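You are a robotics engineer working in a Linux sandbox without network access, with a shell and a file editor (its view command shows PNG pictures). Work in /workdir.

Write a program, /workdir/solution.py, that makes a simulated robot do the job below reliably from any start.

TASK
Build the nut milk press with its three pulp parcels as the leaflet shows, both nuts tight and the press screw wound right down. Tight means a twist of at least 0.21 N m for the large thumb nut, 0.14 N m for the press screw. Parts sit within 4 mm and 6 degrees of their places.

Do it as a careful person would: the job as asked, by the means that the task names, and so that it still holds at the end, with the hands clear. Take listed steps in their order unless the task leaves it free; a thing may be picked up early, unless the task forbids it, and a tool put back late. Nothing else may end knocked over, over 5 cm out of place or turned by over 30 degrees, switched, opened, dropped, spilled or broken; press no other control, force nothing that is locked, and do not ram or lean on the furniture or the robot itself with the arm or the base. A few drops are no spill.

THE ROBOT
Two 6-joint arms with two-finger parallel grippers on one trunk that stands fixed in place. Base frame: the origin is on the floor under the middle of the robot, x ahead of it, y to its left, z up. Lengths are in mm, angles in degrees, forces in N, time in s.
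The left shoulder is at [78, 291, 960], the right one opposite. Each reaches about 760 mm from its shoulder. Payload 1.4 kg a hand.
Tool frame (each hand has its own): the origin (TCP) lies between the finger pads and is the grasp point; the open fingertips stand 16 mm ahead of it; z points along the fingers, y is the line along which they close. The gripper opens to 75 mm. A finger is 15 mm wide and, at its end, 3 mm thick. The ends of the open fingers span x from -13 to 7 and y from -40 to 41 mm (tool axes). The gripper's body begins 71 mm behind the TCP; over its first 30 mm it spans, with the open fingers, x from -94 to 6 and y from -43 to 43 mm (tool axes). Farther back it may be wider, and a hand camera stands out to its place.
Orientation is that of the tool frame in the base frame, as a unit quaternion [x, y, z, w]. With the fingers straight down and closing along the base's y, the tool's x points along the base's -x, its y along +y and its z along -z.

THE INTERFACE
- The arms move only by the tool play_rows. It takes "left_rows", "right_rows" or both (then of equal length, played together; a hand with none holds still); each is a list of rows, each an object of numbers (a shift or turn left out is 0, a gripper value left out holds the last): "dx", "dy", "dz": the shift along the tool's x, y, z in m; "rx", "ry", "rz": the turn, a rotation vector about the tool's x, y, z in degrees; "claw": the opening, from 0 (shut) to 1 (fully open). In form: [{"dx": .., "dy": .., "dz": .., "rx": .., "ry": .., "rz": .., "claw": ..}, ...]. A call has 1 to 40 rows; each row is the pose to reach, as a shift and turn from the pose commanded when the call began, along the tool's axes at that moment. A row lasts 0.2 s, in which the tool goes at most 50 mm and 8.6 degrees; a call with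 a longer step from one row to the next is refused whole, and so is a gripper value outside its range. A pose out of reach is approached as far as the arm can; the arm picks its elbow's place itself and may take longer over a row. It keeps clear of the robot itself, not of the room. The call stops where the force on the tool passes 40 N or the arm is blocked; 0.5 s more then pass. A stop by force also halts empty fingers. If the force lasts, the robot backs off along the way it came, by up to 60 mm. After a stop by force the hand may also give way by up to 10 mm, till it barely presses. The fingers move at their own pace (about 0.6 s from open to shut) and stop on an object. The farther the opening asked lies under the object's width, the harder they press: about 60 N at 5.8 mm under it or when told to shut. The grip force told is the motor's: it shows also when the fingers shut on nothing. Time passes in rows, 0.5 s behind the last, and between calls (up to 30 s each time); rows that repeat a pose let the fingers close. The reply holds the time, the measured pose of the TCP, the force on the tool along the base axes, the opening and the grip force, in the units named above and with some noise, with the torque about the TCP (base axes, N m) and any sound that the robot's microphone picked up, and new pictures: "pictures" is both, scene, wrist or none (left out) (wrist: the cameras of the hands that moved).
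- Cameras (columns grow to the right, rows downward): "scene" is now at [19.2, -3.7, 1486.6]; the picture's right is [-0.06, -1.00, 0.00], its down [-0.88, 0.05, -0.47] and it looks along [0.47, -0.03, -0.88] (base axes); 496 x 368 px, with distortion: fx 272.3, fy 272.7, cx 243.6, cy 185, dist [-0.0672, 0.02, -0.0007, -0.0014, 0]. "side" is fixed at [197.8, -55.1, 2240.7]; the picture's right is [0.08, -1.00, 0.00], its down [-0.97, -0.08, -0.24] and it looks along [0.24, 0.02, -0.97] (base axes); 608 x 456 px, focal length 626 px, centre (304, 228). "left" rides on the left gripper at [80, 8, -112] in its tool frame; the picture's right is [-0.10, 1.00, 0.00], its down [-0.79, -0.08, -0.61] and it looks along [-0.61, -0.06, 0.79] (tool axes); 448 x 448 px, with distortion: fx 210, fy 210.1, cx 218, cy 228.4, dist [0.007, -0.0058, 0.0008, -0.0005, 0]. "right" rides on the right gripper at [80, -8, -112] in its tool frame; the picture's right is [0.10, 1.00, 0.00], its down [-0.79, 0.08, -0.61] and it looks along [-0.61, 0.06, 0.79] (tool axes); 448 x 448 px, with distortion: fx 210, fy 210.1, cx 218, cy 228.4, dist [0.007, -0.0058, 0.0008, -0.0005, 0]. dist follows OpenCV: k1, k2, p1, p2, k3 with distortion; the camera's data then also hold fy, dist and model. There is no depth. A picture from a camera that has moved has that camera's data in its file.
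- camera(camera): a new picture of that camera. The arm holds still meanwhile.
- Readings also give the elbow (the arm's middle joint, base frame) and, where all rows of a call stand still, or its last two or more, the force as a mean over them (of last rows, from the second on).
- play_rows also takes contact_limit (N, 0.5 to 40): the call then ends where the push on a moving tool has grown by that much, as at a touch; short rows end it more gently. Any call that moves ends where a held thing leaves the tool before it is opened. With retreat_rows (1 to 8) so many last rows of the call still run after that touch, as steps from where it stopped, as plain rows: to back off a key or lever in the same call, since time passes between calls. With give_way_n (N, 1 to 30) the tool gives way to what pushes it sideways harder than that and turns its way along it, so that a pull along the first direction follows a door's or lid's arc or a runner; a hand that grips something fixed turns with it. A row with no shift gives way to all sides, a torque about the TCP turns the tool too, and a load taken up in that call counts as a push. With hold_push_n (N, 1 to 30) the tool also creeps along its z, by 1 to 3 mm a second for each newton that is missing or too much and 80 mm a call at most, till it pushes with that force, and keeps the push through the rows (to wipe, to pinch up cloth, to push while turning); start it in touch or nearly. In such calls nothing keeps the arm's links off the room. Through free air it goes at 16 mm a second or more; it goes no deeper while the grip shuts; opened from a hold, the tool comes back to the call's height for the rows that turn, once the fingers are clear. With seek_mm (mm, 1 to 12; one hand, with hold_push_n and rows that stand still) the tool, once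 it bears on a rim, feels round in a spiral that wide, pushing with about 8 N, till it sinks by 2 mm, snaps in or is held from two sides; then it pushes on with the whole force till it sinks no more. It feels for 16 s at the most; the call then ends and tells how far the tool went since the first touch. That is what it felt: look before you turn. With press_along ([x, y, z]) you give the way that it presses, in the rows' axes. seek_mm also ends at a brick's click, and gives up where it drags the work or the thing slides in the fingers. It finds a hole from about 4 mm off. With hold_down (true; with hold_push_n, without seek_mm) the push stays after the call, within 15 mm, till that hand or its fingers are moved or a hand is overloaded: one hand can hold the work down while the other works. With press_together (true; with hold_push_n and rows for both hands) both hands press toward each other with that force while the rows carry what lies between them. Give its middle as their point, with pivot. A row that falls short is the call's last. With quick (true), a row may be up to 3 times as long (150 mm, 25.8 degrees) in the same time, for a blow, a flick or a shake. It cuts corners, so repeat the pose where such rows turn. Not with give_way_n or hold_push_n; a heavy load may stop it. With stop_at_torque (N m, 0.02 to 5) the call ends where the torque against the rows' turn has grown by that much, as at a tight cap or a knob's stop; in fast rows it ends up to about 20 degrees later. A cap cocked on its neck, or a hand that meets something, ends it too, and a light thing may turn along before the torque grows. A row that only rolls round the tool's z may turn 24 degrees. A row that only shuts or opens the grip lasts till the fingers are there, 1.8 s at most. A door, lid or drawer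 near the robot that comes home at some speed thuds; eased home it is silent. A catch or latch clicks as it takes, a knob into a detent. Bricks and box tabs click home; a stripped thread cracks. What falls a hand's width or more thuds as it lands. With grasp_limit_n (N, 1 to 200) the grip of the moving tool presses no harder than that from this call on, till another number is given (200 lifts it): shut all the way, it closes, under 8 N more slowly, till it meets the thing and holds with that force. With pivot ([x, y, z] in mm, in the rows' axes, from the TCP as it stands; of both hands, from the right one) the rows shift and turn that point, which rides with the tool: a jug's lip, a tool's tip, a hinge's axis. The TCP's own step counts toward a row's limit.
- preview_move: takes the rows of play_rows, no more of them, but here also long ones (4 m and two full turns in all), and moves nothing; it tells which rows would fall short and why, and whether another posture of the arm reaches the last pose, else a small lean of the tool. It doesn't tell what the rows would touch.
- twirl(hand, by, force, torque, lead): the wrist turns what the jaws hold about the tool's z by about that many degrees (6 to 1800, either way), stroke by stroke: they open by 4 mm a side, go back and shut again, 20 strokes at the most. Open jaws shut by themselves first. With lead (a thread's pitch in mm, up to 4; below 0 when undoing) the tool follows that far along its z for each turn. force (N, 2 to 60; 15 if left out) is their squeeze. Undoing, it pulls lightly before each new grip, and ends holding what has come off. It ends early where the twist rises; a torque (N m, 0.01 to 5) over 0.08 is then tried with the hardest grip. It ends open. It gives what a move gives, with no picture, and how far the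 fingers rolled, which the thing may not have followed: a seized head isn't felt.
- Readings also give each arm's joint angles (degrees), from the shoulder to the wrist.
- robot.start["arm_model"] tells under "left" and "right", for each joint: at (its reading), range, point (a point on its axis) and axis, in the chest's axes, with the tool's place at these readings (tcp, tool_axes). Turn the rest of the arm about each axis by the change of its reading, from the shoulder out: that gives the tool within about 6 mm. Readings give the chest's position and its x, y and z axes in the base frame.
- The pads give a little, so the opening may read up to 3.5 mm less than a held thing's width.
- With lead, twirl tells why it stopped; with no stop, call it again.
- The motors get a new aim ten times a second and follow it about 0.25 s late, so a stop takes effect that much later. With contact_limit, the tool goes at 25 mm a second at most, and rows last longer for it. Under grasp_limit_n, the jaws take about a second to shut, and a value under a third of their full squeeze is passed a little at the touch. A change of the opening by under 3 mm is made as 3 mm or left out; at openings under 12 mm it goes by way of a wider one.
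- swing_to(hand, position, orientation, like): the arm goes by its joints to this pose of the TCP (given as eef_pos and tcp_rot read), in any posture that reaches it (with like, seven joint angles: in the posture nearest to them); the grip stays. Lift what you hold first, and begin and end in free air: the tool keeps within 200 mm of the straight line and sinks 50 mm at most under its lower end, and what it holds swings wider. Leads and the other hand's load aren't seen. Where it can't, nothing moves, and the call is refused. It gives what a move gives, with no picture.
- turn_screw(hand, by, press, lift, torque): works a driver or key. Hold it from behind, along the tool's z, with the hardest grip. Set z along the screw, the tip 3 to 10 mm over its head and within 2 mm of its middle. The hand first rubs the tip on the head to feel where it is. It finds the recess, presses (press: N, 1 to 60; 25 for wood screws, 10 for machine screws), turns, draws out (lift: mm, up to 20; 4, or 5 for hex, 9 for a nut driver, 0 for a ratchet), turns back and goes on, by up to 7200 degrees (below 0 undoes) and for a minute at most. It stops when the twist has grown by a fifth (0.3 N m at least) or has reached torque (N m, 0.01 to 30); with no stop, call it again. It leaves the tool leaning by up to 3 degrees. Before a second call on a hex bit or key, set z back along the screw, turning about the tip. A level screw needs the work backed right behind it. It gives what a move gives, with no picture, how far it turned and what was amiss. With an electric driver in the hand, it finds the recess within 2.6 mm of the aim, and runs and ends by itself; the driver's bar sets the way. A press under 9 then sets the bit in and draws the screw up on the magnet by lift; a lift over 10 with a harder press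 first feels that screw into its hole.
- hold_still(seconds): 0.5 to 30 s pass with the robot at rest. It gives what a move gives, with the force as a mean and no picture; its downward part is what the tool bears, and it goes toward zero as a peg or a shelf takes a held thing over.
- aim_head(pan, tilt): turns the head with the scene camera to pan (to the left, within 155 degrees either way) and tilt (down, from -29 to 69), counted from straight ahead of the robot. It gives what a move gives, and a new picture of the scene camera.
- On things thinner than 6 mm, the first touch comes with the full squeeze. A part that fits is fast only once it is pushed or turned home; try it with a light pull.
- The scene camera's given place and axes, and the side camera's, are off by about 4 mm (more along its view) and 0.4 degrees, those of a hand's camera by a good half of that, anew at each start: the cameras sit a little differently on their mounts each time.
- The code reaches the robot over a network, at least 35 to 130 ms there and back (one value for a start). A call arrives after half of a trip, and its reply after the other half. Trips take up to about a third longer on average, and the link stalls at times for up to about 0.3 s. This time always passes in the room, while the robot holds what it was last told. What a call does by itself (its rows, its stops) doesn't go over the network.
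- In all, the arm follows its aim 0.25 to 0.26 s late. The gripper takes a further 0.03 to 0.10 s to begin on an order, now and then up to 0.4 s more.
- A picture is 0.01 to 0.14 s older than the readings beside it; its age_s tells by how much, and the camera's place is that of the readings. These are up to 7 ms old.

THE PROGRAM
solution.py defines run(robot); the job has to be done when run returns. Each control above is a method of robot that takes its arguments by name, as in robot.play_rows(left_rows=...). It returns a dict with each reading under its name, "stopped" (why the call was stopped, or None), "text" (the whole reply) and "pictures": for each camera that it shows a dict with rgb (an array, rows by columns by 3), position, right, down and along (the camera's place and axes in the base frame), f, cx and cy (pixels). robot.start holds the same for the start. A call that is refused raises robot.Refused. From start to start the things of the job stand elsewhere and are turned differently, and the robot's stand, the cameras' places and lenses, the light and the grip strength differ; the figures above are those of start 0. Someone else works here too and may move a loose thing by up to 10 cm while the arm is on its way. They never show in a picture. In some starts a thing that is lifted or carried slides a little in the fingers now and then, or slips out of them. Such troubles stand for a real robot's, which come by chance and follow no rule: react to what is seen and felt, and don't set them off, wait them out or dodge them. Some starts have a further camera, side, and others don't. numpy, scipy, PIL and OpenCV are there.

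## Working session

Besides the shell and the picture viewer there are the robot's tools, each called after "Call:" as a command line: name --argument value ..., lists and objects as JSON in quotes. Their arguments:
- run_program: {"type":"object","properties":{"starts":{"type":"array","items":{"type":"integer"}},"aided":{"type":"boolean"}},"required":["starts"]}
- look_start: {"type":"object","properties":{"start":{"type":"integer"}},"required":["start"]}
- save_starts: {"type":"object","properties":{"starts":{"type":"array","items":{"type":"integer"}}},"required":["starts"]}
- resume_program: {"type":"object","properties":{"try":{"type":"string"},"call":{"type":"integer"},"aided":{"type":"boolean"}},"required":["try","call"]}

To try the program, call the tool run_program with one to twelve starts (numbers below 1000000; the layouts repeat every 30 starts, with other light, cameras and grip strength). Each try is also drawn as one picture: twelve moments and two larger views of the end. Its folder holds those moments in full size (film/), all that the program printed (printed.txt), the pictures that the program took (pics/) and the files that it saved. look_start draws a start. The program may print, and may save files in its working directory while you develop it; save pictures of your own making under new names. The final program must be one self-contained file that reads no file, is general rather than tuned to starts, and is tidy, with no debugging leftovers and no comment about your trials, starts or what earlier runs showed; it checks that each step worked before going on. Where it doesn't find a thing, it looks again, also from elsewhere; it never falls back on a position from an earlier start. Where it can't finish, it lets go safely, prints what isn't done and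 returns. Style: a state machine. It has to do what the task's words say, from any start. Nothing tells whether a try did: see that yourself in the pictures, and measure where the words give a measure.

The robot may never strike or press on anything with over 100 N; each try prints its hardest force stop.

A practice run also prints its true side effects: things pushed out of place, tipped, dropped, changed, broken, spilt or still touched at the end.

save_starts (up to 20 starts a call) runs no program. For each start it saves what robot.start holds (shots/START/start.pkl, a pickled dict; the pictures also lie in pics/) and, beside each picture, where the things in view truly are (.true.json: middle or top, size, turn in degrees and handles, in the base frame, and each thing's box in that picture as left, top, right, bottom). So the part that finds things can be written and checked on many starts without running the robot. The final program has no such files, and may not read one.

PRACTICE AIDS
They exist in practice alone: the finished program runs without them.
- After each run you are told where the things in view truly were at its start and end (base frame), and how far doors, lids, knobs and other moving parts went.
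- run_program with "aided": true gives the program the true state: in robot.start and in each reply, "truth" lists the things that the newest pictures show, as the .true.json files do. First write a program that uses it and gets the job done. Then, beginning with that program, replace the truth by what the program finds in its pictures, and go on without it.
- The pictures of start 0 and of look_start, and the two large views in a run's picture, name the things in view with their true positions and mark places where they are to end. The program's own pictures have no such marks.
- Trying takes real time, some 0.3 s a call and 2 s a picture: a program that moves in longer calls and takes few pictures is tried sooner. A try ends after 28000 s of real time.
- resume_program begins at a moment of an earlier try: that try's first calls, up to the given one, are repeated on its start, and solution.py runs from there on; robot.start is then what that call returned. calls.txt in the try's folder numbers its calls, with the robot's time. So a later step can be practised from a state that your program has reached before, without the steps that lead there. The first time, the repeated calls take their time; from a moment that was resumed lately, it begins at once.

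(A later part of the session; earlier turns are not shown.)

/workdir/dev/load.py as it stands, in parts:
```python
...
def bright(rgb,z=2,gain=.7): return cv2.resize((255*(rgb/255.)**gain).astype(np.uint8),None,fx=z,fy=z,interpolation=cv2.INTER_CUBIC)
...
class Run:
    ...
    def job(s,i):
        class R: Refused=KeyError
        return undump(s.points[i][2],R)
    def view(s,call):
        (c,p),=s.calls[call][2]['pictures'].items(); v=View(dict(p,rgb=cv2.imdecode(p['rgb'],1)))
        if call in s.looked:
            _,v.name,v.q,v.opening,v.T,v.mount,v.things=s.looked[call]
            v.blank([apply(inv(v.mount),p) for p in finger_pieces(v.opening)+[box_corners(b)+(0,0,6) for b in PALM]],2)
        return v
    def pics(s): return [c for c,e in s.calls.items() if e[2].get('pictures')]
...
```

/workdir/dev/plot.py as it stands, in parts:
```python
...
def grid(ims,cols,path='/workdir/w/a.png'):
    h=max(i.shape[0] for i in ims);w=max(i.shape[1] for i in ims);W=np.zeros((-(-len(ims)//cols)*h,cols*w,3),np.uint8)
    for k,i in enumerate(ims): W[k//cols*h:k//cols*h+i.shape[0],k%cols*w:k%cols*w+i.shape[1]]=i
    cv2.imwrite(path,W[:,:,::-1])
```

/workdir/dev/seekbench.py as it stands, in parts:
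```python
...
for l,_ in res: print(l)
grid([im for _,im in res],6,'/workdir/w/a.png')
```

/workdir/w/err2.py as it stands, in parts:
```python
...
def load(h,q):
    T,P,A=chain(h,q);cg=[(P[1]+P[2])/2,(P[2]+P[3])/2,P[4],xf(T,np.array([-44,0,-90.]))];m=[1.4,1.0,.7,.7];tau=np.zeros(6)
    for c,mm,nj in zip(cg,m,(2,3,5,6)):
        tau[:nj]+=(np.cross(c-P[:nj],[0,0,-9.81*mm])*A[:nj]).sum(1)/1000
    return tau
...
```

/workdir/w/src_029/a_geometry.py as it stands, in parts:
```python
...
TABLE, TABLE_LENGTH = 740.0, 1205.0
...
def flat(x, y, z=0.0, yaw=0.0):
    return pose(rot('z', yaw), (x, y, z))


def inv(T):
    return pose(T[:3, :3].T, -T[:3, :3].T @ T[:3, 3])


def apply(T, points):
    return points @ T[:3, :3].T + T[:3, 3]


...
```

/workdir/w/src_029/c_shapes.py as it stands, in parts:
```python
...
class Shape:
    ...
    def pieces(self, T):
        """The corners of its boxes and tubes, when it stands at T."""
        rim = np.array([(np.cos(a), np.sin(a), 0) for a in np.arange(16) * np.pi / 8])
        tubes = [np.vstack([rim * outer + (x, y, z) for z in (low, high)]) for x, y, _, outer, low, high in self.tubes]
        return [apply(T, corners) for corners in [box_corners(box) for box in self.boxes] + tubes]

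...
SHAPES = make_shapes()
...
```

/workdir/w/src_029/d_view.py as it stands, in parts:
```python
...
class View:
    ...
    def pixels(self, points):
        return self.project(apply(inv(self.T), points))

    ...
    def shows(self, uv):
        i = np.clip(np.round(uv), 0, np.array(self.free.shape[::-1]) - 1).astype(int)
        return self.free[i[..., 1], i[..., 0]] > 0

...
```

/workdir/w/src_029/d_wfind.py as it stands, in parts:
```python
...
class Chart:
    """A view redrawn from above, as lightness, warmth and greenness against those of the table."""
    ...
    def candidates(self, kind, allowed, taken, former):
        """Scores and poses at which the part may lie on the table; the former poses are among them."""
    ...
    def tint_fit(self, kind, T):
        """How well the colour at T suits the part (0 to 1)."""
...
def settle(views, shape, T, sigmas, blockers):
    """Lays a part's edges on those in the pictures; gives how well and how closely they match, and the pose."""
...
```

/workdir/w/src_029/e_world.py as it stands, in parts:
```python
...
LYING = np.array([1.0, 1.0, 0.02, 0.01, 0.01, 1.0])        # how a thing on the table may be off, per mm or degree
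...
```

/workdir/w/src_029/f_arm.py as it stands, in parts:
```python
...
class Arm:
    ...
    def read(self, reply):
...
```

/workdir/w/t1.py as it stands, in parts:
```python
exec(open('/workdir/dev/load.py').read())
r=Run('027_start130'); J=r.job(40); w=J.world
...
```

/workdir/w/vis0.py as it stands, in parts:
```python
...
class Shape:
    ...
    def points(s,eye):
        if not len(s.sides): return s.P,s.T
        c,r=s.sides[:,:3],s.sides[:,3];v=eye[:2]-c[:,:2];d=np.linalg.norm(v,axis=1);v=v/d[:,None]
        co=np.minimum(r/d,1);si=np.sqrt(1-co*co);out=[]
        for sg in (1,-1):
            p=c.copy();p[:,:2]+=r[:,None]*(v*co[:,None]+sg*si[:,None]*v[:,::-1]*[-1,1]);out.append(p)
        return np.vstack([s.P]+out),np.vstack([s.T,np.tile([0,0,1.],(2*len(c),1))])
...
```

View /workdir/runs/029_start147/film.png

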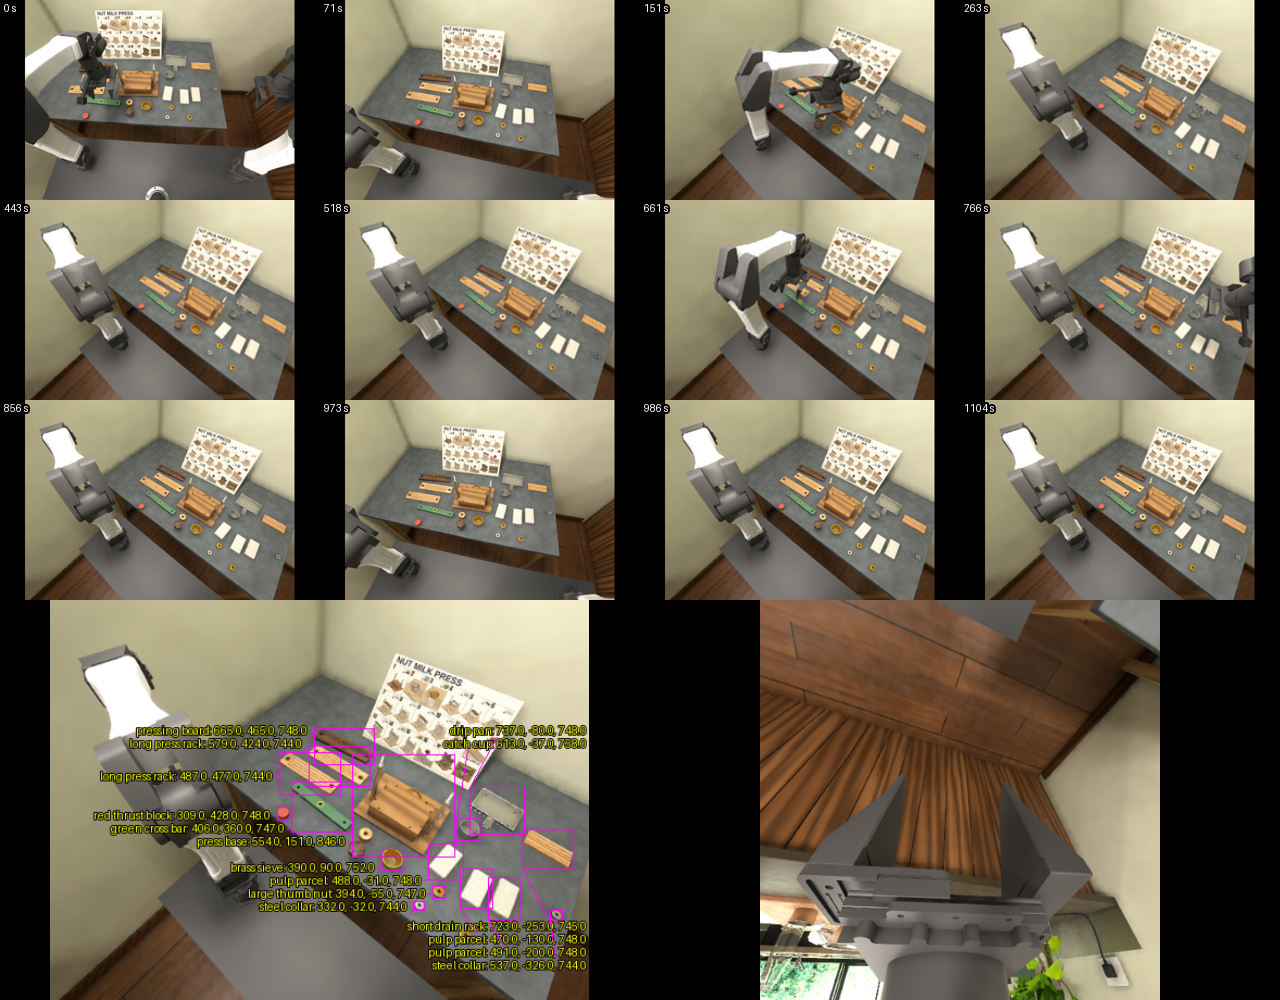

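```bash
cd /workdir && cat src/d_wfind.py src/e_world.py
```

```text
# ------------------------------------------------------------------ finding parts by colour and outline

class Look:
    """How many there are of a part, its outline at some height, and its tint against the table's."""

    def __init__(self, count, length, width, height, tint, spread):
        self.count, self.length, self.width, self.height = count, length, width, height
        self.tint, self.spread = np.float32(tint), np.float32(spread)


BEECH = (0.38, 0.67, 0.06), (0.4, 0.2, 0.07)
WALNUT = (-0.25, 0.55, -0.01), (0.35, 0.2, 0.06)
BRASS = (-0.1, 1.2, 0.3), (0.7, 0.5, 0.12)
STEEL = (0.55, 0.1, 0.01), (0.5, 0.12, 0.06)
LOOKS = {                               # large ones first; a width of 0 stands for a round part
    'base': Look(1, 240, 195, 20, (0, 0.81, 0.06), (0.6, 0.2, 0.08)),
    'rack': Look(2, 226, 56, 6, *BEECH),
    'board': Look(1, 226, 56, 8, *WALNUT),
    'bar': Look(1, 232, 34, 10, (0.04, 0.08, 0.28), (0.4, 0.15, 0.1)),
    'short rack': Look(1, 128, 56, 7, *BEECH),
    'parcel': Look(3, 100, 52, 12, (0.8, 0.16, 0.02), (0.22, 0.12, 0.06)),
    'pan': Look(1, 140, 96, 8, (0.43, 0.17, 0.04), (0.25, 0.1, 0.05)),
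    'sieve': Look(1, 57, 0, 15, *BRASS),
    'cup': Look(1, 55, 0, 18, *STEEL),
    'block': Look(1, 36, 0, 10, (0.15, 0.8, -0.26), (0.45, 0.35, 0.1)),
    'screw': Look(1, 46, 0, 47, *WALNUT),
    'holder': Look(1, 38, 0, 18, (0.3, 0.72, 0.06), (0.5, 0.2, 0.07)),
    'nut': Look(2, 30, 0, 10, *BRASS),
    'collar': Look(2, 22, 0, 5, *STEEL),
}


class Chart:
    """A view redrawn from above, as lightness, warmth and greenness against those of the table."""
    CELL, CORNER, CELLS = 2.5, np.array([170.0, -600.0]), (330, 640)
    GRID = CORNER + CELL * np.stack(np.meshgrid(*map(np.arange, CELLS), indexing='ij'), 2).reshape(-1, 2)
    AXES = np.float32([[1 / 3, 1, -0.5], [1 / 3, 0, 1], [1 / 3, -1, -0.5]])

    def __init__(self, view, table=None):
        self.view, self.tints = view, np.log(view.smooth + 6) @ self.AXES
        tints, seen = self.layer(0)
        middle = (np.abs(self.GRID - (500, 200)) < (230, 500)).all(1).reshape(self.CELLS)
        grey = seen & (middle if table is None else table) & (np.abs(tints[..., 1:] - (0.07, 0.02)) < (0.25, 0.08)).all(2)
        self.usable = grey.sum() > 300
        if self.usable:
            self.tints -= np.percentile(tints[grey], 40, axis=0).astype(np.float32)
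            for _ in range(3):
                weight = np.exp(-0.5 * np.square(self.tints / np.float32([0.16, 0.09, 0.05])).sum(2)) * view.free
                sums = cv2.resize(np.dstack([self.tints * weight[..., None], weight]), None, fx=0.125, fy=0.125, interpolation=cv2.INTER_AREA)
                sums = cv2.resize(cv2.GaussianBlur(sums, (0, 0), 2.5), weight.shape[::-1])
                self.tints -= sums[..., :3] / (sums[..., 3:] + 0.03)

    def layer(self, height):
        uv = self.view.pixels(np.c_[self.GRID, np.full(len(self.GRID), TABLE + height)]).reshape(*self.CELLS, 2).astype(np.float32)
        return cv2.remap(self.tints, uv, None, cv2.INTER_LINEAR), self.view.shows(uv)

    @classmethod
    def cell(cls, xy):
        return tuple(np.clip(np.round((xy - cls.CORNER) / cls.CELL), 0, np.subtract(cls.CELLS, 1)).astype(int).T)

    @staticmethod
    def bare(tints):
        lightness = np.where(tints[..., 0] > 0, 0.13, 0.3)
        return np.exp(-0.5 * ((tints[..., 0] / lightness) ** 2 + (tints[..., 1] / 0.12) ** 2 + (tints[..., 2] / 0.06) ** 2))

    def table(self):
        """The free cells of the table's top, and the outline of those that the leaflet covers."""
        tints, seen = self.layer(0)
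        bare = (self.bare(tints) > 0.6) & seen
        i, j = self.cell(np.array([550.0, 200.0]))

        def span(share, middle, bridged=1):
            share = cv2.morphologyEx(cv2.dilate(share, np.ones((5, 1))), cv2.MORPH_CLOSE, np.ones((bridged, 1)))
            off = np.nonzero(np.r_[0, share.ravel()[1:-1], 0] < 0.07)[0]
            return off[off < middle - 40].max() + 3, off[off > middle + 100].min() - 2

        rows = slice(*span(bare[:, j - 200:j + 220].mean(1), i))
        right, left = span(bare[rows].mean(0), j, 25)[0], span(bare[rows].mean(0), j)[1]
        top = np.zeros(self.CELLS, np.uint8)
        top[rows, right:min(left, right + int(TABLE_LENGTH / self.CELL))] = 1
        white = cv2.morphologyEx(top * (self.likeness(LOOKS['parcel'], tints) > 0.4), cv2.MORPH_OPEN, np.ones((2, 2)))
        outline = max(cv2.findContours(white, cv2.RETR_EXTERNAL, cv2.CHAIN_APPROX_SIMPLE)[0], key=cv2.contourArea)
        leaflet = [cv2.convexHull(outline)] if cv2.contourArea(outline) * self.CELL ** 2 > 8000 else []
        cv2.fillPoly(top, leaflet, 0)
        return top > 0, [self.CORNER + self.CELL * hull[:, 0, ::-1] for hull in leaflet]

    @staticmethod
    def likeness(look, tints):
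        return np.exp(-0.5 * np.square((tints - look.tint) / look.spread).sum(-1))

    def stencil(self, look, yaw):
        """Weights that average over a part's outline, and against that over a band round it."""
        n = int((np.hypot(look.length, look.width) / 2 + 16) / self.CELL)
        x, y = np.moveaxis(np.abs(np.stack(np.mgrid[-n:n + 1, -n:n + 1], 2) * self.CELL @ rot('z', yaw)[:2, :2]), 2, 0)
        out = np.maximum(x - look.length / 2, y - look.width / 2) if look.width else np.hypot(x, y) - look.length / 2
        inside, band = np.clip(0.5 - out / 3, 0, 1), (out > 4) & (out < 13)
        return np.float32(inside / inside.sum() - band / band.sum()) / 2

    def shadow(self, pieces, height):
        """The cells of the layer at this height in which these convex pieces show."""
        mask, eye = np.zeros(self.CELLS, np.uint8), self.view.T[:3, 3]
        for corners in pieces:
            xy = eye[:2] + (corners - eye)[:, :2] * ((eye[2] - TABLE - height) / np.maximum(eye[2] - corners[:, 2:], 20))
            cv2.fillConvexPoly(mask, cv2.convexHull(np.int32((xy - self.CORNER) / self.CELL + 0.5)[:, ::-1].copy()), 1)
        return mask > 0

    def peaks(self, look, vote, allowed):
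        """The scores (1 at best) of all cells as the part's middle, and the poses on the table that score highest."""
        yaws = np.arange(0, 180, 180 if not look.width else 5 if look.length > 200 else 10)
        scores = np.array([cv2.filter2D(np.float32(vote), -1, self.stencil(look, yaw), borderType=cv2.BORDER_CONSTANT) for yaw in yaws])
        score = scores.max(0) * allowed
        peaks = (score > 0.3) & (score == cv2.dilate(score, np.ones((2 * int((look.width or look.length) / 2 / self.CELL) + 1,) * 2)))
        return score, [flat(*(self.CORNER + self.CELL * np.array([i, j])), TABLE, yaws[scores[:, i, j].argmax()])
                       for i, j in sorted(np.argwhere(peaks), key=lambda peak: -score[tuple(peak)])[:look.count + 4]]

    def candidates(self, kind, allowed, taken, former):
        """Scores and poses at which the part may lie on the table; the former poses are among them."""
        look = LOOKS[kind]
        tints, seen = self.layer(look.height)
        like, bare = self.likeness(look, tints), self.bare(tints)
        vote = np.where(self.shadow(taken, look.height), -0.4, (like - bare) / (like + bare + 0.06) * seen)
        score, poses = self.peaks(look, vote, allowed)
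        return [(score[self.cell(T[:2, 3])] * self.tint_fit(kind, T) ** 0.5, T) for T in former + poses]

    def strangers(self, kind, lift, allowed, world):
        """Scores and poses, so far above the table, at which something of the part's size shows that the known things don't explain."""
        look = LOOKS[kind]
        tints, seen = self.layer(look.height + lift)
        like, usual = np.maximum(self.likeness(look, tints), 0.2), self.bare(tints)
        shadows = {other: self.shadow(other.shape.pieces(other.place), look.height + lift) for other in world.known}
        usual[np.any(list(shadows.values()), axis=0)] *= 0.2
        for other, shadow in shadows.items():
            usual[shadow] += 2.5 * np.sqrt(self.likeness(LOOKS[other.kind], tints[shadow]))
        seen &= world.table & ~self.shadow(world.leaflet_pieces(), look.height + lift)
        score, poses = self.peaks(look, (like - usual) / (like + usual) * seen, allowed)
        return [(score[self.cell(T[:2, 3])], raised(T, lift)) for T in poses]

    def tint_fit(self, kind, T):
        """How well the colour at T suits the part (0 to 1)."""
        look = LOOKS[kind]
        x, y = np.mgrid[-1:1:9j, -1:1:9j].reshape(2, -1) * 0.42
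        inside = np.hypot(x, y) < 0.45
        uv = self.view.pixels(apply(T, np.c_[x * look.length, y * (look.width or look.length), 0 * x + look.height][inside]))
        tints = cv2.remap(self.tints, uv[None].astype(np.float32), None, cv2.INTER_LINEAR)[0][self.view.shows(uv)]
        return np.percentile(self.likeness(look, tints) * (1 - self.bare(tints)), 70) if len(tints) else 0.0


def settle(views, shape, T, sigmas, blockers):
    """Lays a part's edges on those in the pictures; gives how well and how closely they match, and the pose."""
    prior = np.diag(np.square(np.multiply(sigmas, [1, 1, 1, 1, 1, 1 if shape.period else 1e-3])))
    for spread in (None, 1.6, 1.2, 0.9, 0.8):
        seen = [edges for edges in (Edges(view, shape, T, [(shape, T)] + blockers) for view in views) if len(edges) >= 8]
        if not seen:
            return 0, 0, T
        uv, _, moves = zip(*(edges.linearise(inv(edges.view.T) @ T) for edges in seen))
        if spread is None:
            T = T @ twist(best_shift(seen[0].view, uv[0], seen[0].normals, moves[0], prior))
        else:
            (offsets, trust), moves = np.hstack([edges.match(each, spread) for edges, each in zip(seen, uv)]), np.vstack(moves)
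            T = T @ twist(np.linalg.solve(np.linalg.inv(prior) + moves.T @ (moves * trust[:, None]), moves.T @ (trust * offsets)))
    return trust.mean(), np.mean(trust * np.exp(-offsets ** 2)), T


# ------------------------------------------------------------------ what is known of the scene

LYING = np.array([1.0, 1.0, 0.02, 0.01, 0.01, 1.0])        # how a thing on the table may be off, per mm or degree
LOOSE = np.array([3.0, 3, 3, 4, 4, 3])                     # how one that lies anyhow may be off


class Thing:
    """A part. T is its pose in the room, or in the tool's frame while an arm holds it."""

    def __init__(self, kind, T, slots):
        self.kind, self.T, self.slots = kind, T, slots
        self.arm = None
        self.lost = False              # it is not where it was last seen
        self.fallen = False            # it may have come to lie in any way
        self.fitted = False            # it has its place on the press
        self.quality = None            # how well its edges matched in the newest picture; None if not in view

    @property
    def shape(self):
        return self.arm and SHAPES.get('held ' + self.kind) or SHAPES[self.kind]

    @property
    def place(self):
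        return self.arm.pose @ self.T if self.arm else self.T

    @property
    def askew(self):
        """It is loose, but doesn't stand level on the table."""
        off = max(tilt_of(self.T) / max(2, 360 / self.shape.size[0]), (self.T[2, 3] - TABLE) / 3.5)
        return not (self.arm or self.fitted) and off > (2 if self.kind == 'parcel' else 1)


class World:
    """One Kalman filter over the poses of all things and the errors of the arms, fed with edges in pictures."""
    POINTS_PER_THING = 40

    def __init__(self):
        self.things, self.table = [], None
        self.near_edge, self.wall, self.leaflet = None, 720.0, []
        self.cov = np.zeros((0, 0))

    def allot(self, sigmas):
        n = len(self.cov)
        self.cov = np.pad(self.cov, (0, len(sigmas)))
        slots = slice(n, n + len(sigmas))
        self.forget(slots, sigmas)
        return slots

    def forget(self, slots, sigmas):
        self.cov[slots] = self.cov[:, slots] = 0
        self.cov[slots, slots] = np.diag(np.square(sigmas))

    def add(self, kind, T, doubt):
        thing = Thing(kind, T, self.allot(np.ones(6)))
        self.things.append(thing)
        self.put(thing, T, LYING * doubt)
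        return thing

    def put(self, thing, T, sigmas, arm=None):
        thing.T, thing.arm, thing.lost = T, arm, False
        self.forget(thing.slots, np.multiply(sigmas, [1, 1, 1, 1, 1, 1 if thing.shape.period else 1e-3]))

    def doubt(self, things, sigmas, frame=None):
        """Allows for a shift and turn that these things have made together, in this frame or in that of the first."""
        spread = np.zeros((len(self.cov), 6))
        for thing in things:
            link = inv(thing.T) @ (things[0].T if frame is None else frame)
            for k in range(6):
                spread[thing.slots, k] = untwist(link @ twist(np.eye(6)[k] * 0.01) @ inv(link)) * 100 * sigmas[k]
        self.cov += spread @ spread.T

    def of_kind(self, kind):
        return [thing for thing in self.things if thing.kind == kind]

    @property
    def known(self):
        return [thing for thing in self.things if not thing.lost]

    def missing(self, kind):
        return LOOKS[kind].count - sum(thing.kind == kind for thing in self.known)

    @property
    def base(self):
        return self.of_kind('base')[0]

    @property
    def press(self):
        return [self.base] + [thing for thing in self.things if thing.fitted]

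    def leaflet_pieces(self):
        """The corners of the space in which the leaflet stands."""
        return [np.vstack([np.c_[outline, np.full(len(outline), TABLE + z)] for z in (0, 330)]) for outline in self.leaflet]

    def search(self, view, head=False, doubted=()):
        """Looks in a picture for the things that are lost or not yet found, and near their places for the doubted ones."""
        for thing in doubted:
            thing.lost = True
        if not any(map(self.missing, LOOKS)):
            return
        chart = Chart(view, self.table)
        if not chart.usable:
            return
        if self.table is None:
            self.table, self.leaflet = chart.table()
            top = Chart.GRID[self.table.ravel()]
            self.near_edge, self.wall = top[:, 0].min(), top[:, 1].max() + 4
        for oblong in (True, False):
            blockers, found = [(thing.shape, thing.place) for thing in self.known], []
            taken = [piece for shape, T in blockers for piece in shape.pieces(T)]
            for kind, look in LOOKS.items():
                former = [thing.T for thing in self.of_kind(kind) if thing.lost and not thing.fitted]
                for score, T in chart.candidates(kind, self.table, taken, former) if self.missing(kind) and bool(look.width) == oblong else ():
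                    yaws = {'base': (0, 90, 180, 270), 'pan': (0, 180), 'screw': (0, 15, 30, 45)}.get(kind, (0,)) if score > 0.35 else ()
                    sigmas = LYING * [5, 5, 0.5, 1, 1, 3] * (1.8 if kind == 'base' else 1)
                    near = max(12, look.length / 4)
                    found += [(score * quality ** 2, any(gap(U, old)[0] < near for old in former), kind, U) for quality, _, U in
                              (settle([view], SHAPES[kind], T @ flat(0, 0, 0, yaw), sigmas, blockers) for yaw in yaws)]
            for merit, _, kind, T in sorted(found, key=lambda each: -each[0] * (1 + 0.7 * each[1])):
                lost = [thing for thing in self.of_kind(kind) if thing.lost and (thing not in doubted or gap(thing.T, T)[0] < 130)]
                if merit > (0.3 if kind == 'collar' else 0.25) and (lost or len(self.of_kind(kind)) < LOOKS[kind].count) and self.vacant(kind, T):
                    self.found(kind, T, lost, 9 if head else 5)

    def trim_table(self):
        """The floor may look like the table: keeps to where the things show that there is table."""
        self.near_edge = max(self.near_edge, min(thing.shape.footprint(thing.T)[:, 0].min() for thing in self.things) - 28)
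        self.table &= (Chart.GRID[:, 0] >= self.near_edge).reshape(Chart.CELLS)

    def best_fit(self, view, thing, starts, sigmas):
        """Fits a thing afresh from each of these poses; gives the quality, closeness and pose of the closest fit."""
        blockers = [(other.shape, other.place) for other in self.known if other is not thing]
        return max((settle([view], thing.shape, T, sigmas, blockers) for T in starts), key=lambda fit: fit[1])

    def found(self, kind, T, lost, slack):
        """Enters a find. One that is within slack of where a lost thing was only confirms that."""
        thing = min(lost, key=lambda thing: gap(thing.T, T)[0]) if lost else self.add(kind, T, 1)
        turn = wrap(yaw_of(T) - yaw_of(thing.T), thing.shape.period) if thing.shape.period else 0
        if not lost or gap(thing.T, T)[0] > slack or abs(turn) > slack * 0.7:
            self.move(thing, flat(*T[:2, 3], TABLE, yaw_of(thing.T) + turn), slack * 0.45)
        thing.lost = thing.fitted = False

    def move(self, thing, T, doubt):
        """Sets a thing anew on the table; the base takes the fitted parts along."""
        group, motion = self.press if thing.kind == 'base' else [thing], T @ inv(thing.T)
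        for each in group:
            self.put(each, motion @ each.T, LYING * 0.4)
        self.doubt(group, LYING * [doubt, doubt, 1, 1, 1, doubt / 2 * bool(thing.shape.period)])

    def vacant(self, kind, T):
        outline = SHAPES[kind].footprint(T)
        return all(cv2.intersectConvexConvex(outline, thing.shape.footprint(thing.T))[0] < 0.15 * cv2.contourArea(outline)
                   for thing in self.known if not (thing.arm or thing.fitted) and {kind, thing.kind} != {'screw', 'holder'})

    def correct(self, change, arm):
        for thing in self.things:
            thing.T = thing.T @ twist(change[thing.slots])
        for each in arm.both:
            each.errors += change[each.slots]

    def edges(self, view, arm, things):
        places = {thing: view.T @ inv(arm.mount) @ thing.T if thing.arm is arm else thing.place for thing in self.known}
        blockers = [(thing.shape, T) for thing, T in places.items()]
        found = {}
        for thing in things:
            edges = Edges(view, thing.shape, places[thing], blockers)
            if len(edges) >= np.clip(thing.shape.size[0] / 6 * min(1, edges.scale), 8, 30) and thing.shape.size[0] * edges.scale > 9:
                found[thing] = edges
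        return found

    def observe(self, view, arm, q):
        """Fits all things in a picture that the arm's camera took at the joint angles q."""
        for thing in self.things:
            thing.quality = None
            if not thing.arm:
                self.cov[thing.slots, thing.slots] += np.diag(np.square(LYING * [0.1, 0.1, 1, 1, 1, 0.04]))
        arm.age_errors(q)
        camera = np.zeros((6, len(self.cov)))
        camera[:, arm.slots] = arm.camera_derivatives(q)
        things = [thing for thing in self.known if thing.arm in (None, arm)]
        total = np.zeros(len(self.cov))

        def step(change):
            self.correct(change, arm)
            total[:] += change
            view.T = arm.true_pose(q) @ arm.mount

        def rows(thing, edges):
            uv, by_camera, by_thing = edges.linearise(inv(arm.mount if thing.arm else view.T) @ thing.T)
            moves = (by_camera * (not thing.arm)) @ camera
            moves[:, thing.slots] = by_thing
            return uv, moves

        step(total * 0)
        seen = self.edges(view, arm, things)
        standing = [(edges, thing.T) for thing, edges in seen.items() if not thing.arm]
        if standing:
            spread = camera @ self.cov @ camera.T
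            turn = locate(view, standing, spread + np.diag([1, 1, 1, 0.02, 0.02, 0.02]))
            if turn @ np.linalg.solve(spread, turn) > 25:
                arm.doubt()
            step(self.cov @ camera.T @ np.linalg.solve(camera @ self.cov @ camera.T, turn))
        for spread in (2.2, None, 2, 1.4, 1.1, 0.9, 0.8, 0.8):
            if spread in (2.2, None, 1.4):
                seen = self.edges(view, arm, things)
            if spread is None:
                for thing, edges in seen.items():
                    uv, moves = rows(thing, edges)
                    own, shift = self.cov[thing.slots, thing.slots], np.zeros(len(total))
                    if thing.arm or not thing.fitted:
                        shift[thing.slots] = best_shift(view, uv, edges.normals, moves[:, thing.slots], own * 0.6)
                        step(shift)
                continue
            info, pull = np.zeros_like(self.cov), np.zeros(len(total))
            for thing, edges in seen.items():
                uv, moves = rows(thing, edges)
                offsets, trust = edges.match(uv, spread)
                thing.quality = trust.mean()
                noise = (0.55 / edges.scale) ** 2 + (0.3 * edges.scale) ** 2 + (0.4 * spread) ** 2
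                share = min(1, self.POINTS_PER_THING * np.sqrt(thing.shape.size[0] / 100) / len(edges))
                weights = trust * share * np.clip((thing.quality - 0.45) / 0.17, 0, 1) / noise
                used = np.r_[arm.slots, thing.slots]
                info[np.ix_(used, used)] += moves[:, used].T @ (moves[:, used] * weights[:, None])
                pull += moves.T @ (weights * offsets)
            after = np.linalg.solve(np.eye(len(total)) + self.cov @ info, self.cov)
            step(after @ (pull + info @ total) - total)
        self.cov = (after + after.T) / 2
```

```bash
cd /workdir && cat dev/load.py; cat src/d_view.py
```

```text
import sys,glob,json,pickle,time;sys.path.insert(0,'/workdir/dev')
for f in sorted(glob.glob('/workdir/src/*.py'))+['/workdir/dev/harness.py']: exec(compile(open(f).read(),f,'exec'))
from plot import *
np.set_printoptions(precision=2,suppress=True,linewidth=200)
KIND={'press base':'base','catch cup':'cup','brass sieve':'sieve','drip pan':'pan','short drain rack':'short rack','pulp parcel':'parcel','long press rack':'rack','pressing board':'board','red thrust block':'block','green cross bar':'bar','steel collar':'collar','large thumb nut':'nut'}
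def truth(s):
    th={}
    for f in glob.glob(f'/workdir/shots/{s%30}/pics/*.true.json'):
        for t in json.load(open(f))['things']: th[(t['name'],tuple(t['centre']))]=t
    return [(KIND[t['name']],flat(*t['centre'][:2],TABLE,t['yaw'])@flat(0,18*(t['name']=='drip pan'))) for t in th.values()]
def bright(rgb,z=2,gain=.7): return cv2.resize((255*(rgb/255.)**gain).astype(np.uint8),None,fx=z,fy=z,interpolation=cv2.INTER_CUBIC)
def overlay(view,items,z=2,gain=.7):
    im=bright(view.rgb,z,gain)
    e=cv2.resize(view.free,None,fx=z,fy=z,interpolation=0);im[(cv2.dilate(e,np.ones((2,2)))>e)]=(0,0,255)
    for sh,T in items:
        ed=Edges(view,sh,T,items)
        for p in view.pixels(apply(T,ed.points)): cv2.circle(im,tuple(np.round(((p+.5)*z-.5)*16).astype(int)),int(6*z),(0,255,255),-1,cv2.LINE_AA,4)
    return im
class Run:
    def __init__(s,name):
        s.dir=glob.glob(f'/workdir/runs/{name}*')[0]; d=pickle.load(open(s.dir+'/log.pkl','rb')); s.log=d['log']; s.points=d['points']; s.sent=d.get('sent'); s.looked={l[0]:l for l in d['looked']}; s.calls={e[3]:e for e in s.log[1:]}
    def job(s,i):
        class R: Refused=KeyError
        return undump(s.points[i][2],R)
    def view(s,call):
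        (c,p),=s.calls[call][2]['pictures'].items(); v=View(dict(p,rgb=cv2.imdecode(p['rgb'],1)))
        if call in s.looked:
            _,v.name,v.q,v.opening,v.T,v.mount,v.things=s.looked[call]
            v.blank([apply(inv(v.mount),p) for p in finger_pieces(v.opening)+[box_corners(b)+(0,0,6) for b in PALM]],2)
        return v
    def pics(s): return [c for c,e in s.calls.items() if e[2].get('pictures')]
    def show(s,call,z=1.4,over=True,crop=None):
        v=s.view(call); im=overlay(v,[(SHAPES[t[0]],t[1]) for t in v.things],z) if over and call in s.looked else bright(v.rgb,z)
        if crop: im=np.ascontiguousarray(im[int(crop[1]*z):int(crop[3]*z),int(crop[0]*z):int(crop[2]*z)])
        cv2.putText(im,str(call),(4,16),0,.6,(255,255,0),2); return im
    def rows(s,a,b,arm='left'):
        for c in range(a,b+1):
            if c in s.calls and arm+'_eef_pos' in s.calls[c][2]:
                name,kw,rep,_=s.calls[c]; print(c,name,len(kw.get(arm+'_rows',[])),rep[arm+'_eef_pos'],[j for i,j in enumerate(rep[arm+'_joint angles']) if i!=2],rep[arm+'_force'],rep[arm+'_wrist_torque'],rep[arm+'_opening'],rep[arm+'_gripper_force'],rep['stopped'] or '')
def replay(r,upto=30):
    """The survey of a logged run, done anew."""
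    class R: start=r.log[0][2]; Refused=KeyError
    J=Job(R); views={'left':[],'right':[]}
    for name,kw,rep,c in r.log[1:upto+1]:
        if name=='aim_head': J.world.search(r.view(c),head=True)
        elif name=='camera':
            arm=getattr(J,kw['camera']); v=r.view(c); v.free[2:-2,2:-2]=1; v.q,v.opening=arm.q,arm.opening; views[arm.name].append(v)
        else:
            for arm in J.arms: arm.read(rep)
    for arm in (J.right,J.left):
        arm.find_mount(views[arm.name])
        for v in views[arm.name]: J.world.search(arm.take_in(v))
    return J
def ortho(view,T,z,xr,yr,k=4):
    xs,ys=np.arange(xr[0],xr[1],1/k),np.arange(yr[1],yr[0],-1/k); X,Y=np.meshgrid(xs,ys)
    uv=view.pixels(apply(T,np.c_[X.ravel(),Y.ravel(),np.full(X.size,z)])).reshape(*X.shape,2).astype(np.float32)
    im=cv2.remap(bright(view.rgb,1),uv[...,0],uv[...,1],cv2.INTER_CUBIC)
    for x in np.arange(np.ceil(xr[0]/10)*10,xr[1],10):
        for y in np.arange(np.ceil(yr[0]/10)*10,yr[1],10): cv2.circle(im,(int((x-xr[0])*k),int((yr[1]-y)*k)),2 if x==0 or y==0 else 1,(0,255,255),-1)
    return im
def true_things(r,c):
    return [(KIND[t['name']],flat(*t['centre'][:2],t['foot_top_z'][0],t['yaw'])@flat(0,18*(t['name']=='drip pan')),t['tilt']) for t in r.calls[c][2]['truth'] if t['name'] in KIND]
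def true_on_seat(r,c,step):
    th=true_things(r,c); base=[T for k,T,_ in th if k=='base']
    if not base: return None
    seat=base[0]@step.seat; near=sorted([(np.linalg.norm(T[:3,3]-seat[:3,3]),i) for i,(k,T,_) in enumerate(th) if k==step.kind])
    if not near: return None
    _,T,tilt=th[near[0][1]]; U=inv(seat)@T
    return np.r_[U[:3,3],wrap(yaw_of(U),180) if SHAPES[step.kind].period>=180 else 0,tilt]


# ------------------------------------------------------------------ pictures

class View:
    """A picture, its lens and the pose of the camera that took it."""

    def __init__(self, picture):
        self.rgb = picture['rgb']
        self.focal = np.array([picture['f'], picture.get('fy', picture['f'])])
        self.centre = np.array([picture['cx'], picture['cy']])
        self.lens = np.array(picture.get('dist', np.zeros(5)), float)
        u, _, v = np.linalg.svd(np.array([picture['right'], picture['down'], picture['along']]).T)
        self.T = pose(u @ v, picture['position'])
        self.smooth = cv2.GaussianBlur(self.rgb.astype(np.float32), (0, 0), 0.7)
        self.free = np.pad(np.ones(np.subtract(self.rgb.shape[:2], 4), np.uint8), 2)

    def project(self, points):
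        """Pixels of points given in the camera's frame."""
        z = np.maximum(points[:, 2], 1.0)
        x, y = points[:, 0] / z, points[:, 1] / z
        r = np.minimum(x * x + y * y, 3)
        k1, k2, p1, p2, _ = self.lens
        k = 1 + r * (k1 + r * k2)
        return np.c_[x * k + 2 * p1 * x * y + p2 * (r + 2 * x * x),
                     y * k + p1 * (r + 2 * y * y) + 2 * p2 * x * y] * self.focal + self.centre

    def pixels(self, points):
        return self.project(apply(inv(self.T), points))

    def blank(self, pieces, margin):
        """Marks the convex pieces, given in the camera's frame, as hiding the scene."""
        mask = np.zeros_like(self.free)
        for corners in pieces:
            if (corners[:, 2] > 0).any():
                uv = np.clip(self.project(corners), -4000, 4000)
                cv2.fillConvexPoly(mask, cv2.convexHull(np.round(uv).astype(np.int32)), 1)
        self.free[cv2.dilate(mask, np.ones((2 * margin + 1,) * 2)) > 0] = 0

    def shows(self, uv):
        i = np.clip(np.round(uv), 0, np.array(self.free.shape[::-1]) - 1).astype(int)
        return self.free[i[..., 1], i[..., 0]] > 0

    def colours(self, uv):
        uv = uv.astype(np.float32)
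        return cv2.remap(self.smooth, uv[..., 0], uv[..., 1], cv2.INTER_LINEAR, borderMode=cv2.BORDER_REPLICATE)

    def edges_across(self, uv, normals, reach, masked=True):
        """Offsets and strengths (0 to 1) of the edges met along each normal, in steps of half a pixel."""
        steps = np.arange(-reach - 1, reach + 1.01, 0.5)
        line = uv[:, None] + steps[None, :, None] * normals[:, None]
        along = (normals[:, ::-1] * (-1, 1))[:, None]
        profile = sum(self.colours(line + k * along) for k in (-1, 0, 1)) / 3
        slope = np.linalg.norm(profile[:, 2:] - profile[:, :-2], axis=2)
        before, here, after = slope[:, :-2], slope[:, 1:-1], slope[:, 2:]
        peak = (here > before) & (here >= after)
        if masked:
            peak &= self.shows(line[:, 2:-2])
        offsets = steps[2:-2] + 0.25 * np.clip((before - after) / np.minimum(before + after - 2 * here, -1e-6), -1, 1)
        faint = 0.36 * (profile[:, 2:-2].mean(2) + 10)
        return offsets, peak * here ** 2 / (here ** 2 + faint)


class Edges:
    """The edge points of one shape that a view should show."""

    def __init__(self, view, shape, T, blockers=(), masked=True):
        self.view, self.masked = view, masked
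        local = inv(view.T) @ T
        points, tangents, walls = shape.edges(inv(local)[:3, 3])
        seen = apply(local, points)
        uv = view.project(seen)
        step = view.project(apply(local, points + 0.5 * tangents)) - uv
        length = np.linalg.norm(step, axis=1)
        scale = view.focal[0] / np.maximum(seen[:, 2], 1)
        self.scale = np.median(scale)
        keep = (seen[:, 2] > 25) & (length > 0.12 * scale) & (view.shows(uv) | (not masked))
        rise = view.project(seen + np.outer(walls, local[:3, 2])) - uv
        keep &= (walls == 0) | (np.abs(rise[:, 0] * step[:, 1] - rise[:, 1] * step[:, 0]) > 4.5 * length)
        keep &= np.arange(len(points)) % max(1, min(int(1.3 / self.scale), len(points) // 60)) == 0
        index = np.nonzero(keep)[0]
        for other, U in blockers:
            if len(index):
                index = index[~other.hides(apply(inv(U), view.T[:3, 3]), apply(inv(U) @ T, points[index]))]
        self.index, self.points = index, points[index]
        self.normals = (step[index] / length[index, None])[:, ::-1] * (-1, 1)

    def __len__(self):
        return len(self.index)

    def linearise(self, local):
        """Pixels at this pose in the camera's frame, and how twists of the camera and of the shape move them."""
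        seen = apply(local, self.points)
        n, z = self.normals * self.view.focal, seen[:, 2]
        pull = np.c_[n, -(n * seen[:, :2]).sum(1) / z] / z[:, None]
        own = pull @ local[:3, :3]
        return (self.view.project(seen), -np.c_[pull, np.radians(np.cross(seen, pull))],
                np.c_[own, np.radians(np.cross(self.points, own))])

    def match(self, uv, spread):
        """For each point, the offset to the picture's edge and the trust in it."""
        offsets, strength = self.view.edges_across(uv, self.normals, int(2.5 * spread) + 1, self.masked)
        weight = strength * np.exp(-0.5 * (offsets / spread) ** 2)
        total = weight.sum(1)
        return (weight * offsets).sum(1) / (total + 1e-9), total / (total + 0.15)


def best_shift(view, uv, normals, moves, covariance):
    """Grid search over the three directions that are least known, for the twist that lays points on edges."""
    values, vectors = np.linalg.eigh(covariance)
    root = vectors * np.sqrt(np.maximum(values, 0))
    _, sizes, turn = np.linalg.svd(moves @ root, full_matrices=False)
    sizes = sizes[:3] / np.sqrt(len(uv))
    if sizes[0] < 0.7:
        return np.zeros(len(covariance))
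    step = max(0.8, (np.prod(np.maximum(5 * sizes, 1)) / 6000) ** (1 / 3))
    grid = np.array(np.meshgrid(*[np.arange(-int(2.6 * s / step), int(2.6 * s / step) + 1) * step / max(s, 1e-6)
                                  for s in sizes])).reshape(3, -1).T
    twists = grid @ (root @ turn[:3].T).T
    some = slice(None, None, len(uv) // 400 + 1)
    shifts = twists @ moves[some].T
    reach = int(min(np.abs(shifts).max(), 70)) + 3
    _, strength = view.edges_across(uv[some], normals[some], reach)
    width = 2 * max(step, 1.0)
    nearness = cv2.dilate(strength.astype(np.float32), np.ones((1, 2 * int(width / 2) + 1)))
    nearness = cv2.GaussianBlur(nearness, (2 * int(2 * width) + 1, 1), width * 0.6)
    columns = np.clip(np.round(2 * (shifts + reach)), 0, nearness.shape[1] - 1).astype(int)
    score = nearness[np.arange(len(nearness)), columns].mean(1)
    return twists[np.argmax(score - 0.006 * (grid ** 2).sum(1))]


def locate(view, standing, covariance):
    """The twist of the camera that lays the edges of standing things, given with their poses, on those in the picture."""
    def lines(turn):
        parts = [edges.linearise(inv(view.T @ twist(turn)) @ T) for edges, T in standing]
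        return [part[0] for part in parts], np.vstack([part[1] for part in parts])

    found, normals = [], np.vstack([edges.normals for edges, _ in standing])
    for widening in (1, 4, 12, 30):
        uv, moves = lines(np.zeros(6))
        turn = best_shift(view, np.vstack(uv), normals, moves, covariance * widening)
        for spread in (4, 3, 2, 1.5, 1.2):
            uv, moves = lines(turn)
            offsets, trust = np.hstack([edges.match(each, spread) for (edges, _), each in zip(standing, uv)])
            weighted = moves.T * trust / spread ** 2
            turn = np.linalg.solve(np.linalg.inv(covariance * widening) + weighted @ moves, weighted @ (offsets + moves @ turn))
        found.append((trust.mean() - 0.002 * widening, turn))
        if trust.mean() > 0.76:
            break
    return max(found, key=lambda each: each[0])[1]
```

```bash
cd /workdir && export OMP_NUM_THREADS=1 OPENBLAS_NUM_THREADS=1 && cat > w/c147.py <<'EOF'
exec(open('/workdir/dev/load.py').read())
r=Run('029_start147'); J=r.job(2); W=J.world
print(r.points[2][:2],[(t.kind,t.T[:2,3].round()) for t in W.known])
ims=[]
T0=flat(613,-37,TABLE)
for c in r.pics()[:45]:
    v=r.view(c); uv=v.pixels(T0[None,:3,3]+(0,0,18))[0]
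    if not v.shows(uv) or apply(inv(v.T),T0[:3,3])[2]<0: continue
    ch=Chart(v,W.table)
    if not ch.usable: continue
    blockers=[(t.shape,t.place) for t in W.known]; taken=[p for s,T in blockers for p in s.pieces(T)]
    q,cl,U=settle([v],SHAPES['cup'],T0,LYING*[5,5,.5,1,1,3],blockers)
    cands=ch.candidates('cup',W.table,taken,[U])
    print(c,r.calls[c][0],'q',round(q,2),round(cl,2),U[:2,3],'score',round(cands[0][0],2),'tint',round(ch.tint_fit('cup',U),2),[(round(s,2),T[:2,3].round()) for s,T in cands[1:3]])
    if len(ims)<12:
        x,y=np.int32(uv); im=bright(v.rgb,3); im=np.pad(im,((150,150),(150,150),(0,0)))[3*y:3*y+300,3*x:3*x+300].copy(); cv2.putText(im,str(c),(4,16),0,.6,(255,255,0),2); ims.append(im)
grid(ims,4,'/workdir/w/a.png')
EOF
python w/c147.py
```

```text
(45, 'search') [('parcel', array([ 494., -201.])), ('base', array([557., 151.])), ('pan', array([758., -81.])), ('rack', array([490., 478.])), ('bar', array([410., 361.])), ('parcel', array([ 473., -131.])), ('rack', array([583., 425.])), ('parcel', array([491., -30.])), ('board', array([668., 466.])), ('short rack', array([ 727., -254.])), ('nut', array([ 339., -156.])), ('nut', array([396., -54.])), ('block', array([312., 429.])), ('collar', array([335., -32.])), ('screw', array([341., 178.])), ('sieve', array([393.,  91.])), ('holder', array([410., 190.])), ('collar', array([ 541., -327.]))]
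7 aim_head q 0.83 0.75 [616.69 -37.47] score 0.11 tint 0.43 [(np.float64(0.35), array([780.,  45.])), (np.float64(0.23), array([632., -38.]))]
13 camera q 0.83 0.79 [617.75 -37.02] score 0.13 tint 0.57 [(np.float64(0.4), array([785.,  38.])), (np.float64(0.27), array([630., -28.]))]
33 camera q 0.77 0.59 [615.53 -37.17] score 0.06 tint 0.24 [(np.float64(0.3), array([778.,  88.]))]
39 camera q 0.78 0.59 [615.82 -38.01] score 0.04 tint 0.31 [(np.float64(0.31), array([782.,  48.]))]
48 aim_head q 0.83 0.75 [616.5  -37.81] score 0.11 tint 0.46 [(np.float64(0.35), array([780.,  45.])), (np.float64(0.25), array([632., -38.]))]
49 aim_head q 0.84 0.77 [616.37 -38.89] score 0.12 tint 0.45 [(np.float64(0.34), array([780.,  45.])), (np.float64(0.23), array([632., -38.]))]
50 aim_head q 0.84 0.76 [616.03 -37.32] score 0.13 tint 0.52 [(np.float64(0.3), array([632., -38.])), (np.float64(0.34), array([780.,  48.]))]
56 camera q 0.77 0.56 [615.77 -39.21] score 0.06 tint 0.24 [(np.float64(0.36), array([775.,  68.])), (np.float64(0.26), array([ 972., -112.]))]
59 camera q 0.77 0.59 [615.57 -34.71] score 0.04 tint 0.25 []
62 camera q 0.79 0.64 [615.62 -34.94] score 0.03 tint 0.26 [(np.float64(0.33), array([780.,  48.]))]
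76 camera q 0.83 0.78 [616.9  -38.09] score 0.12 tint 0.47 [(np.float64(0.27), array([632., -32.])), (np.float64(0.34), array([778.,  40.]))]
82 camera q 0.83 0.78 [617.18 -36.93] score 0.06 tint 0.29 [(np.float64(0.32), array([782.,  35.]))]
93 camera q 0.79 0.6 [617.45 -34.98] score 0.02 tint 0.19 []
96 camera q 0.75 0.61 [617.63 -37.03] score 0.03 tint 0.24 [(np.float64(0.33), array([778.,  50.]))]
113 camera q 0.84 0.79 [617.44 -38.48] score 0.0 tint 0.21 [(np.float64(0.27), array([972., -60.]))]
116 camera q 0.85 0.8 [617.13 -36.98] score 0.03 tint 0.22 [(np.float64(0.31), array([780.,  35.]))]
119 camera q 0.78 0.69 [617.55 -40.84] score 0.01 tint 0.16 []
133 aim_head q 0.84 0.74 [616.61 -38.02] score 0.12 tint 0.48 [(np.float64(0.35), array([780.,  45.])), (np.float64(0.25), array([632., -38.]))]
134 aim_head q 0.83 0.74 [616.97 -37.77] score 0.12 tint 0.5 [(np.float64(0.35), array([780.,  45.])), (np.float64(0.27), array([632., -38.]))]
135 aim_head q 0.83 0.74 [616.78 -38.74] score 0.14 tint 0.53 [(np.float64(0.29), array([632., -38.])), (np.float64(0.35), array([780.,  45.]))]
136 aim_head q 0.84 0.77 [615.87 -37.55] score 0.12 tint 0.46 [(np.float64(0.24), array([632., -38.])), (np.float64(0.34), array([780.,  48.]))]
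```

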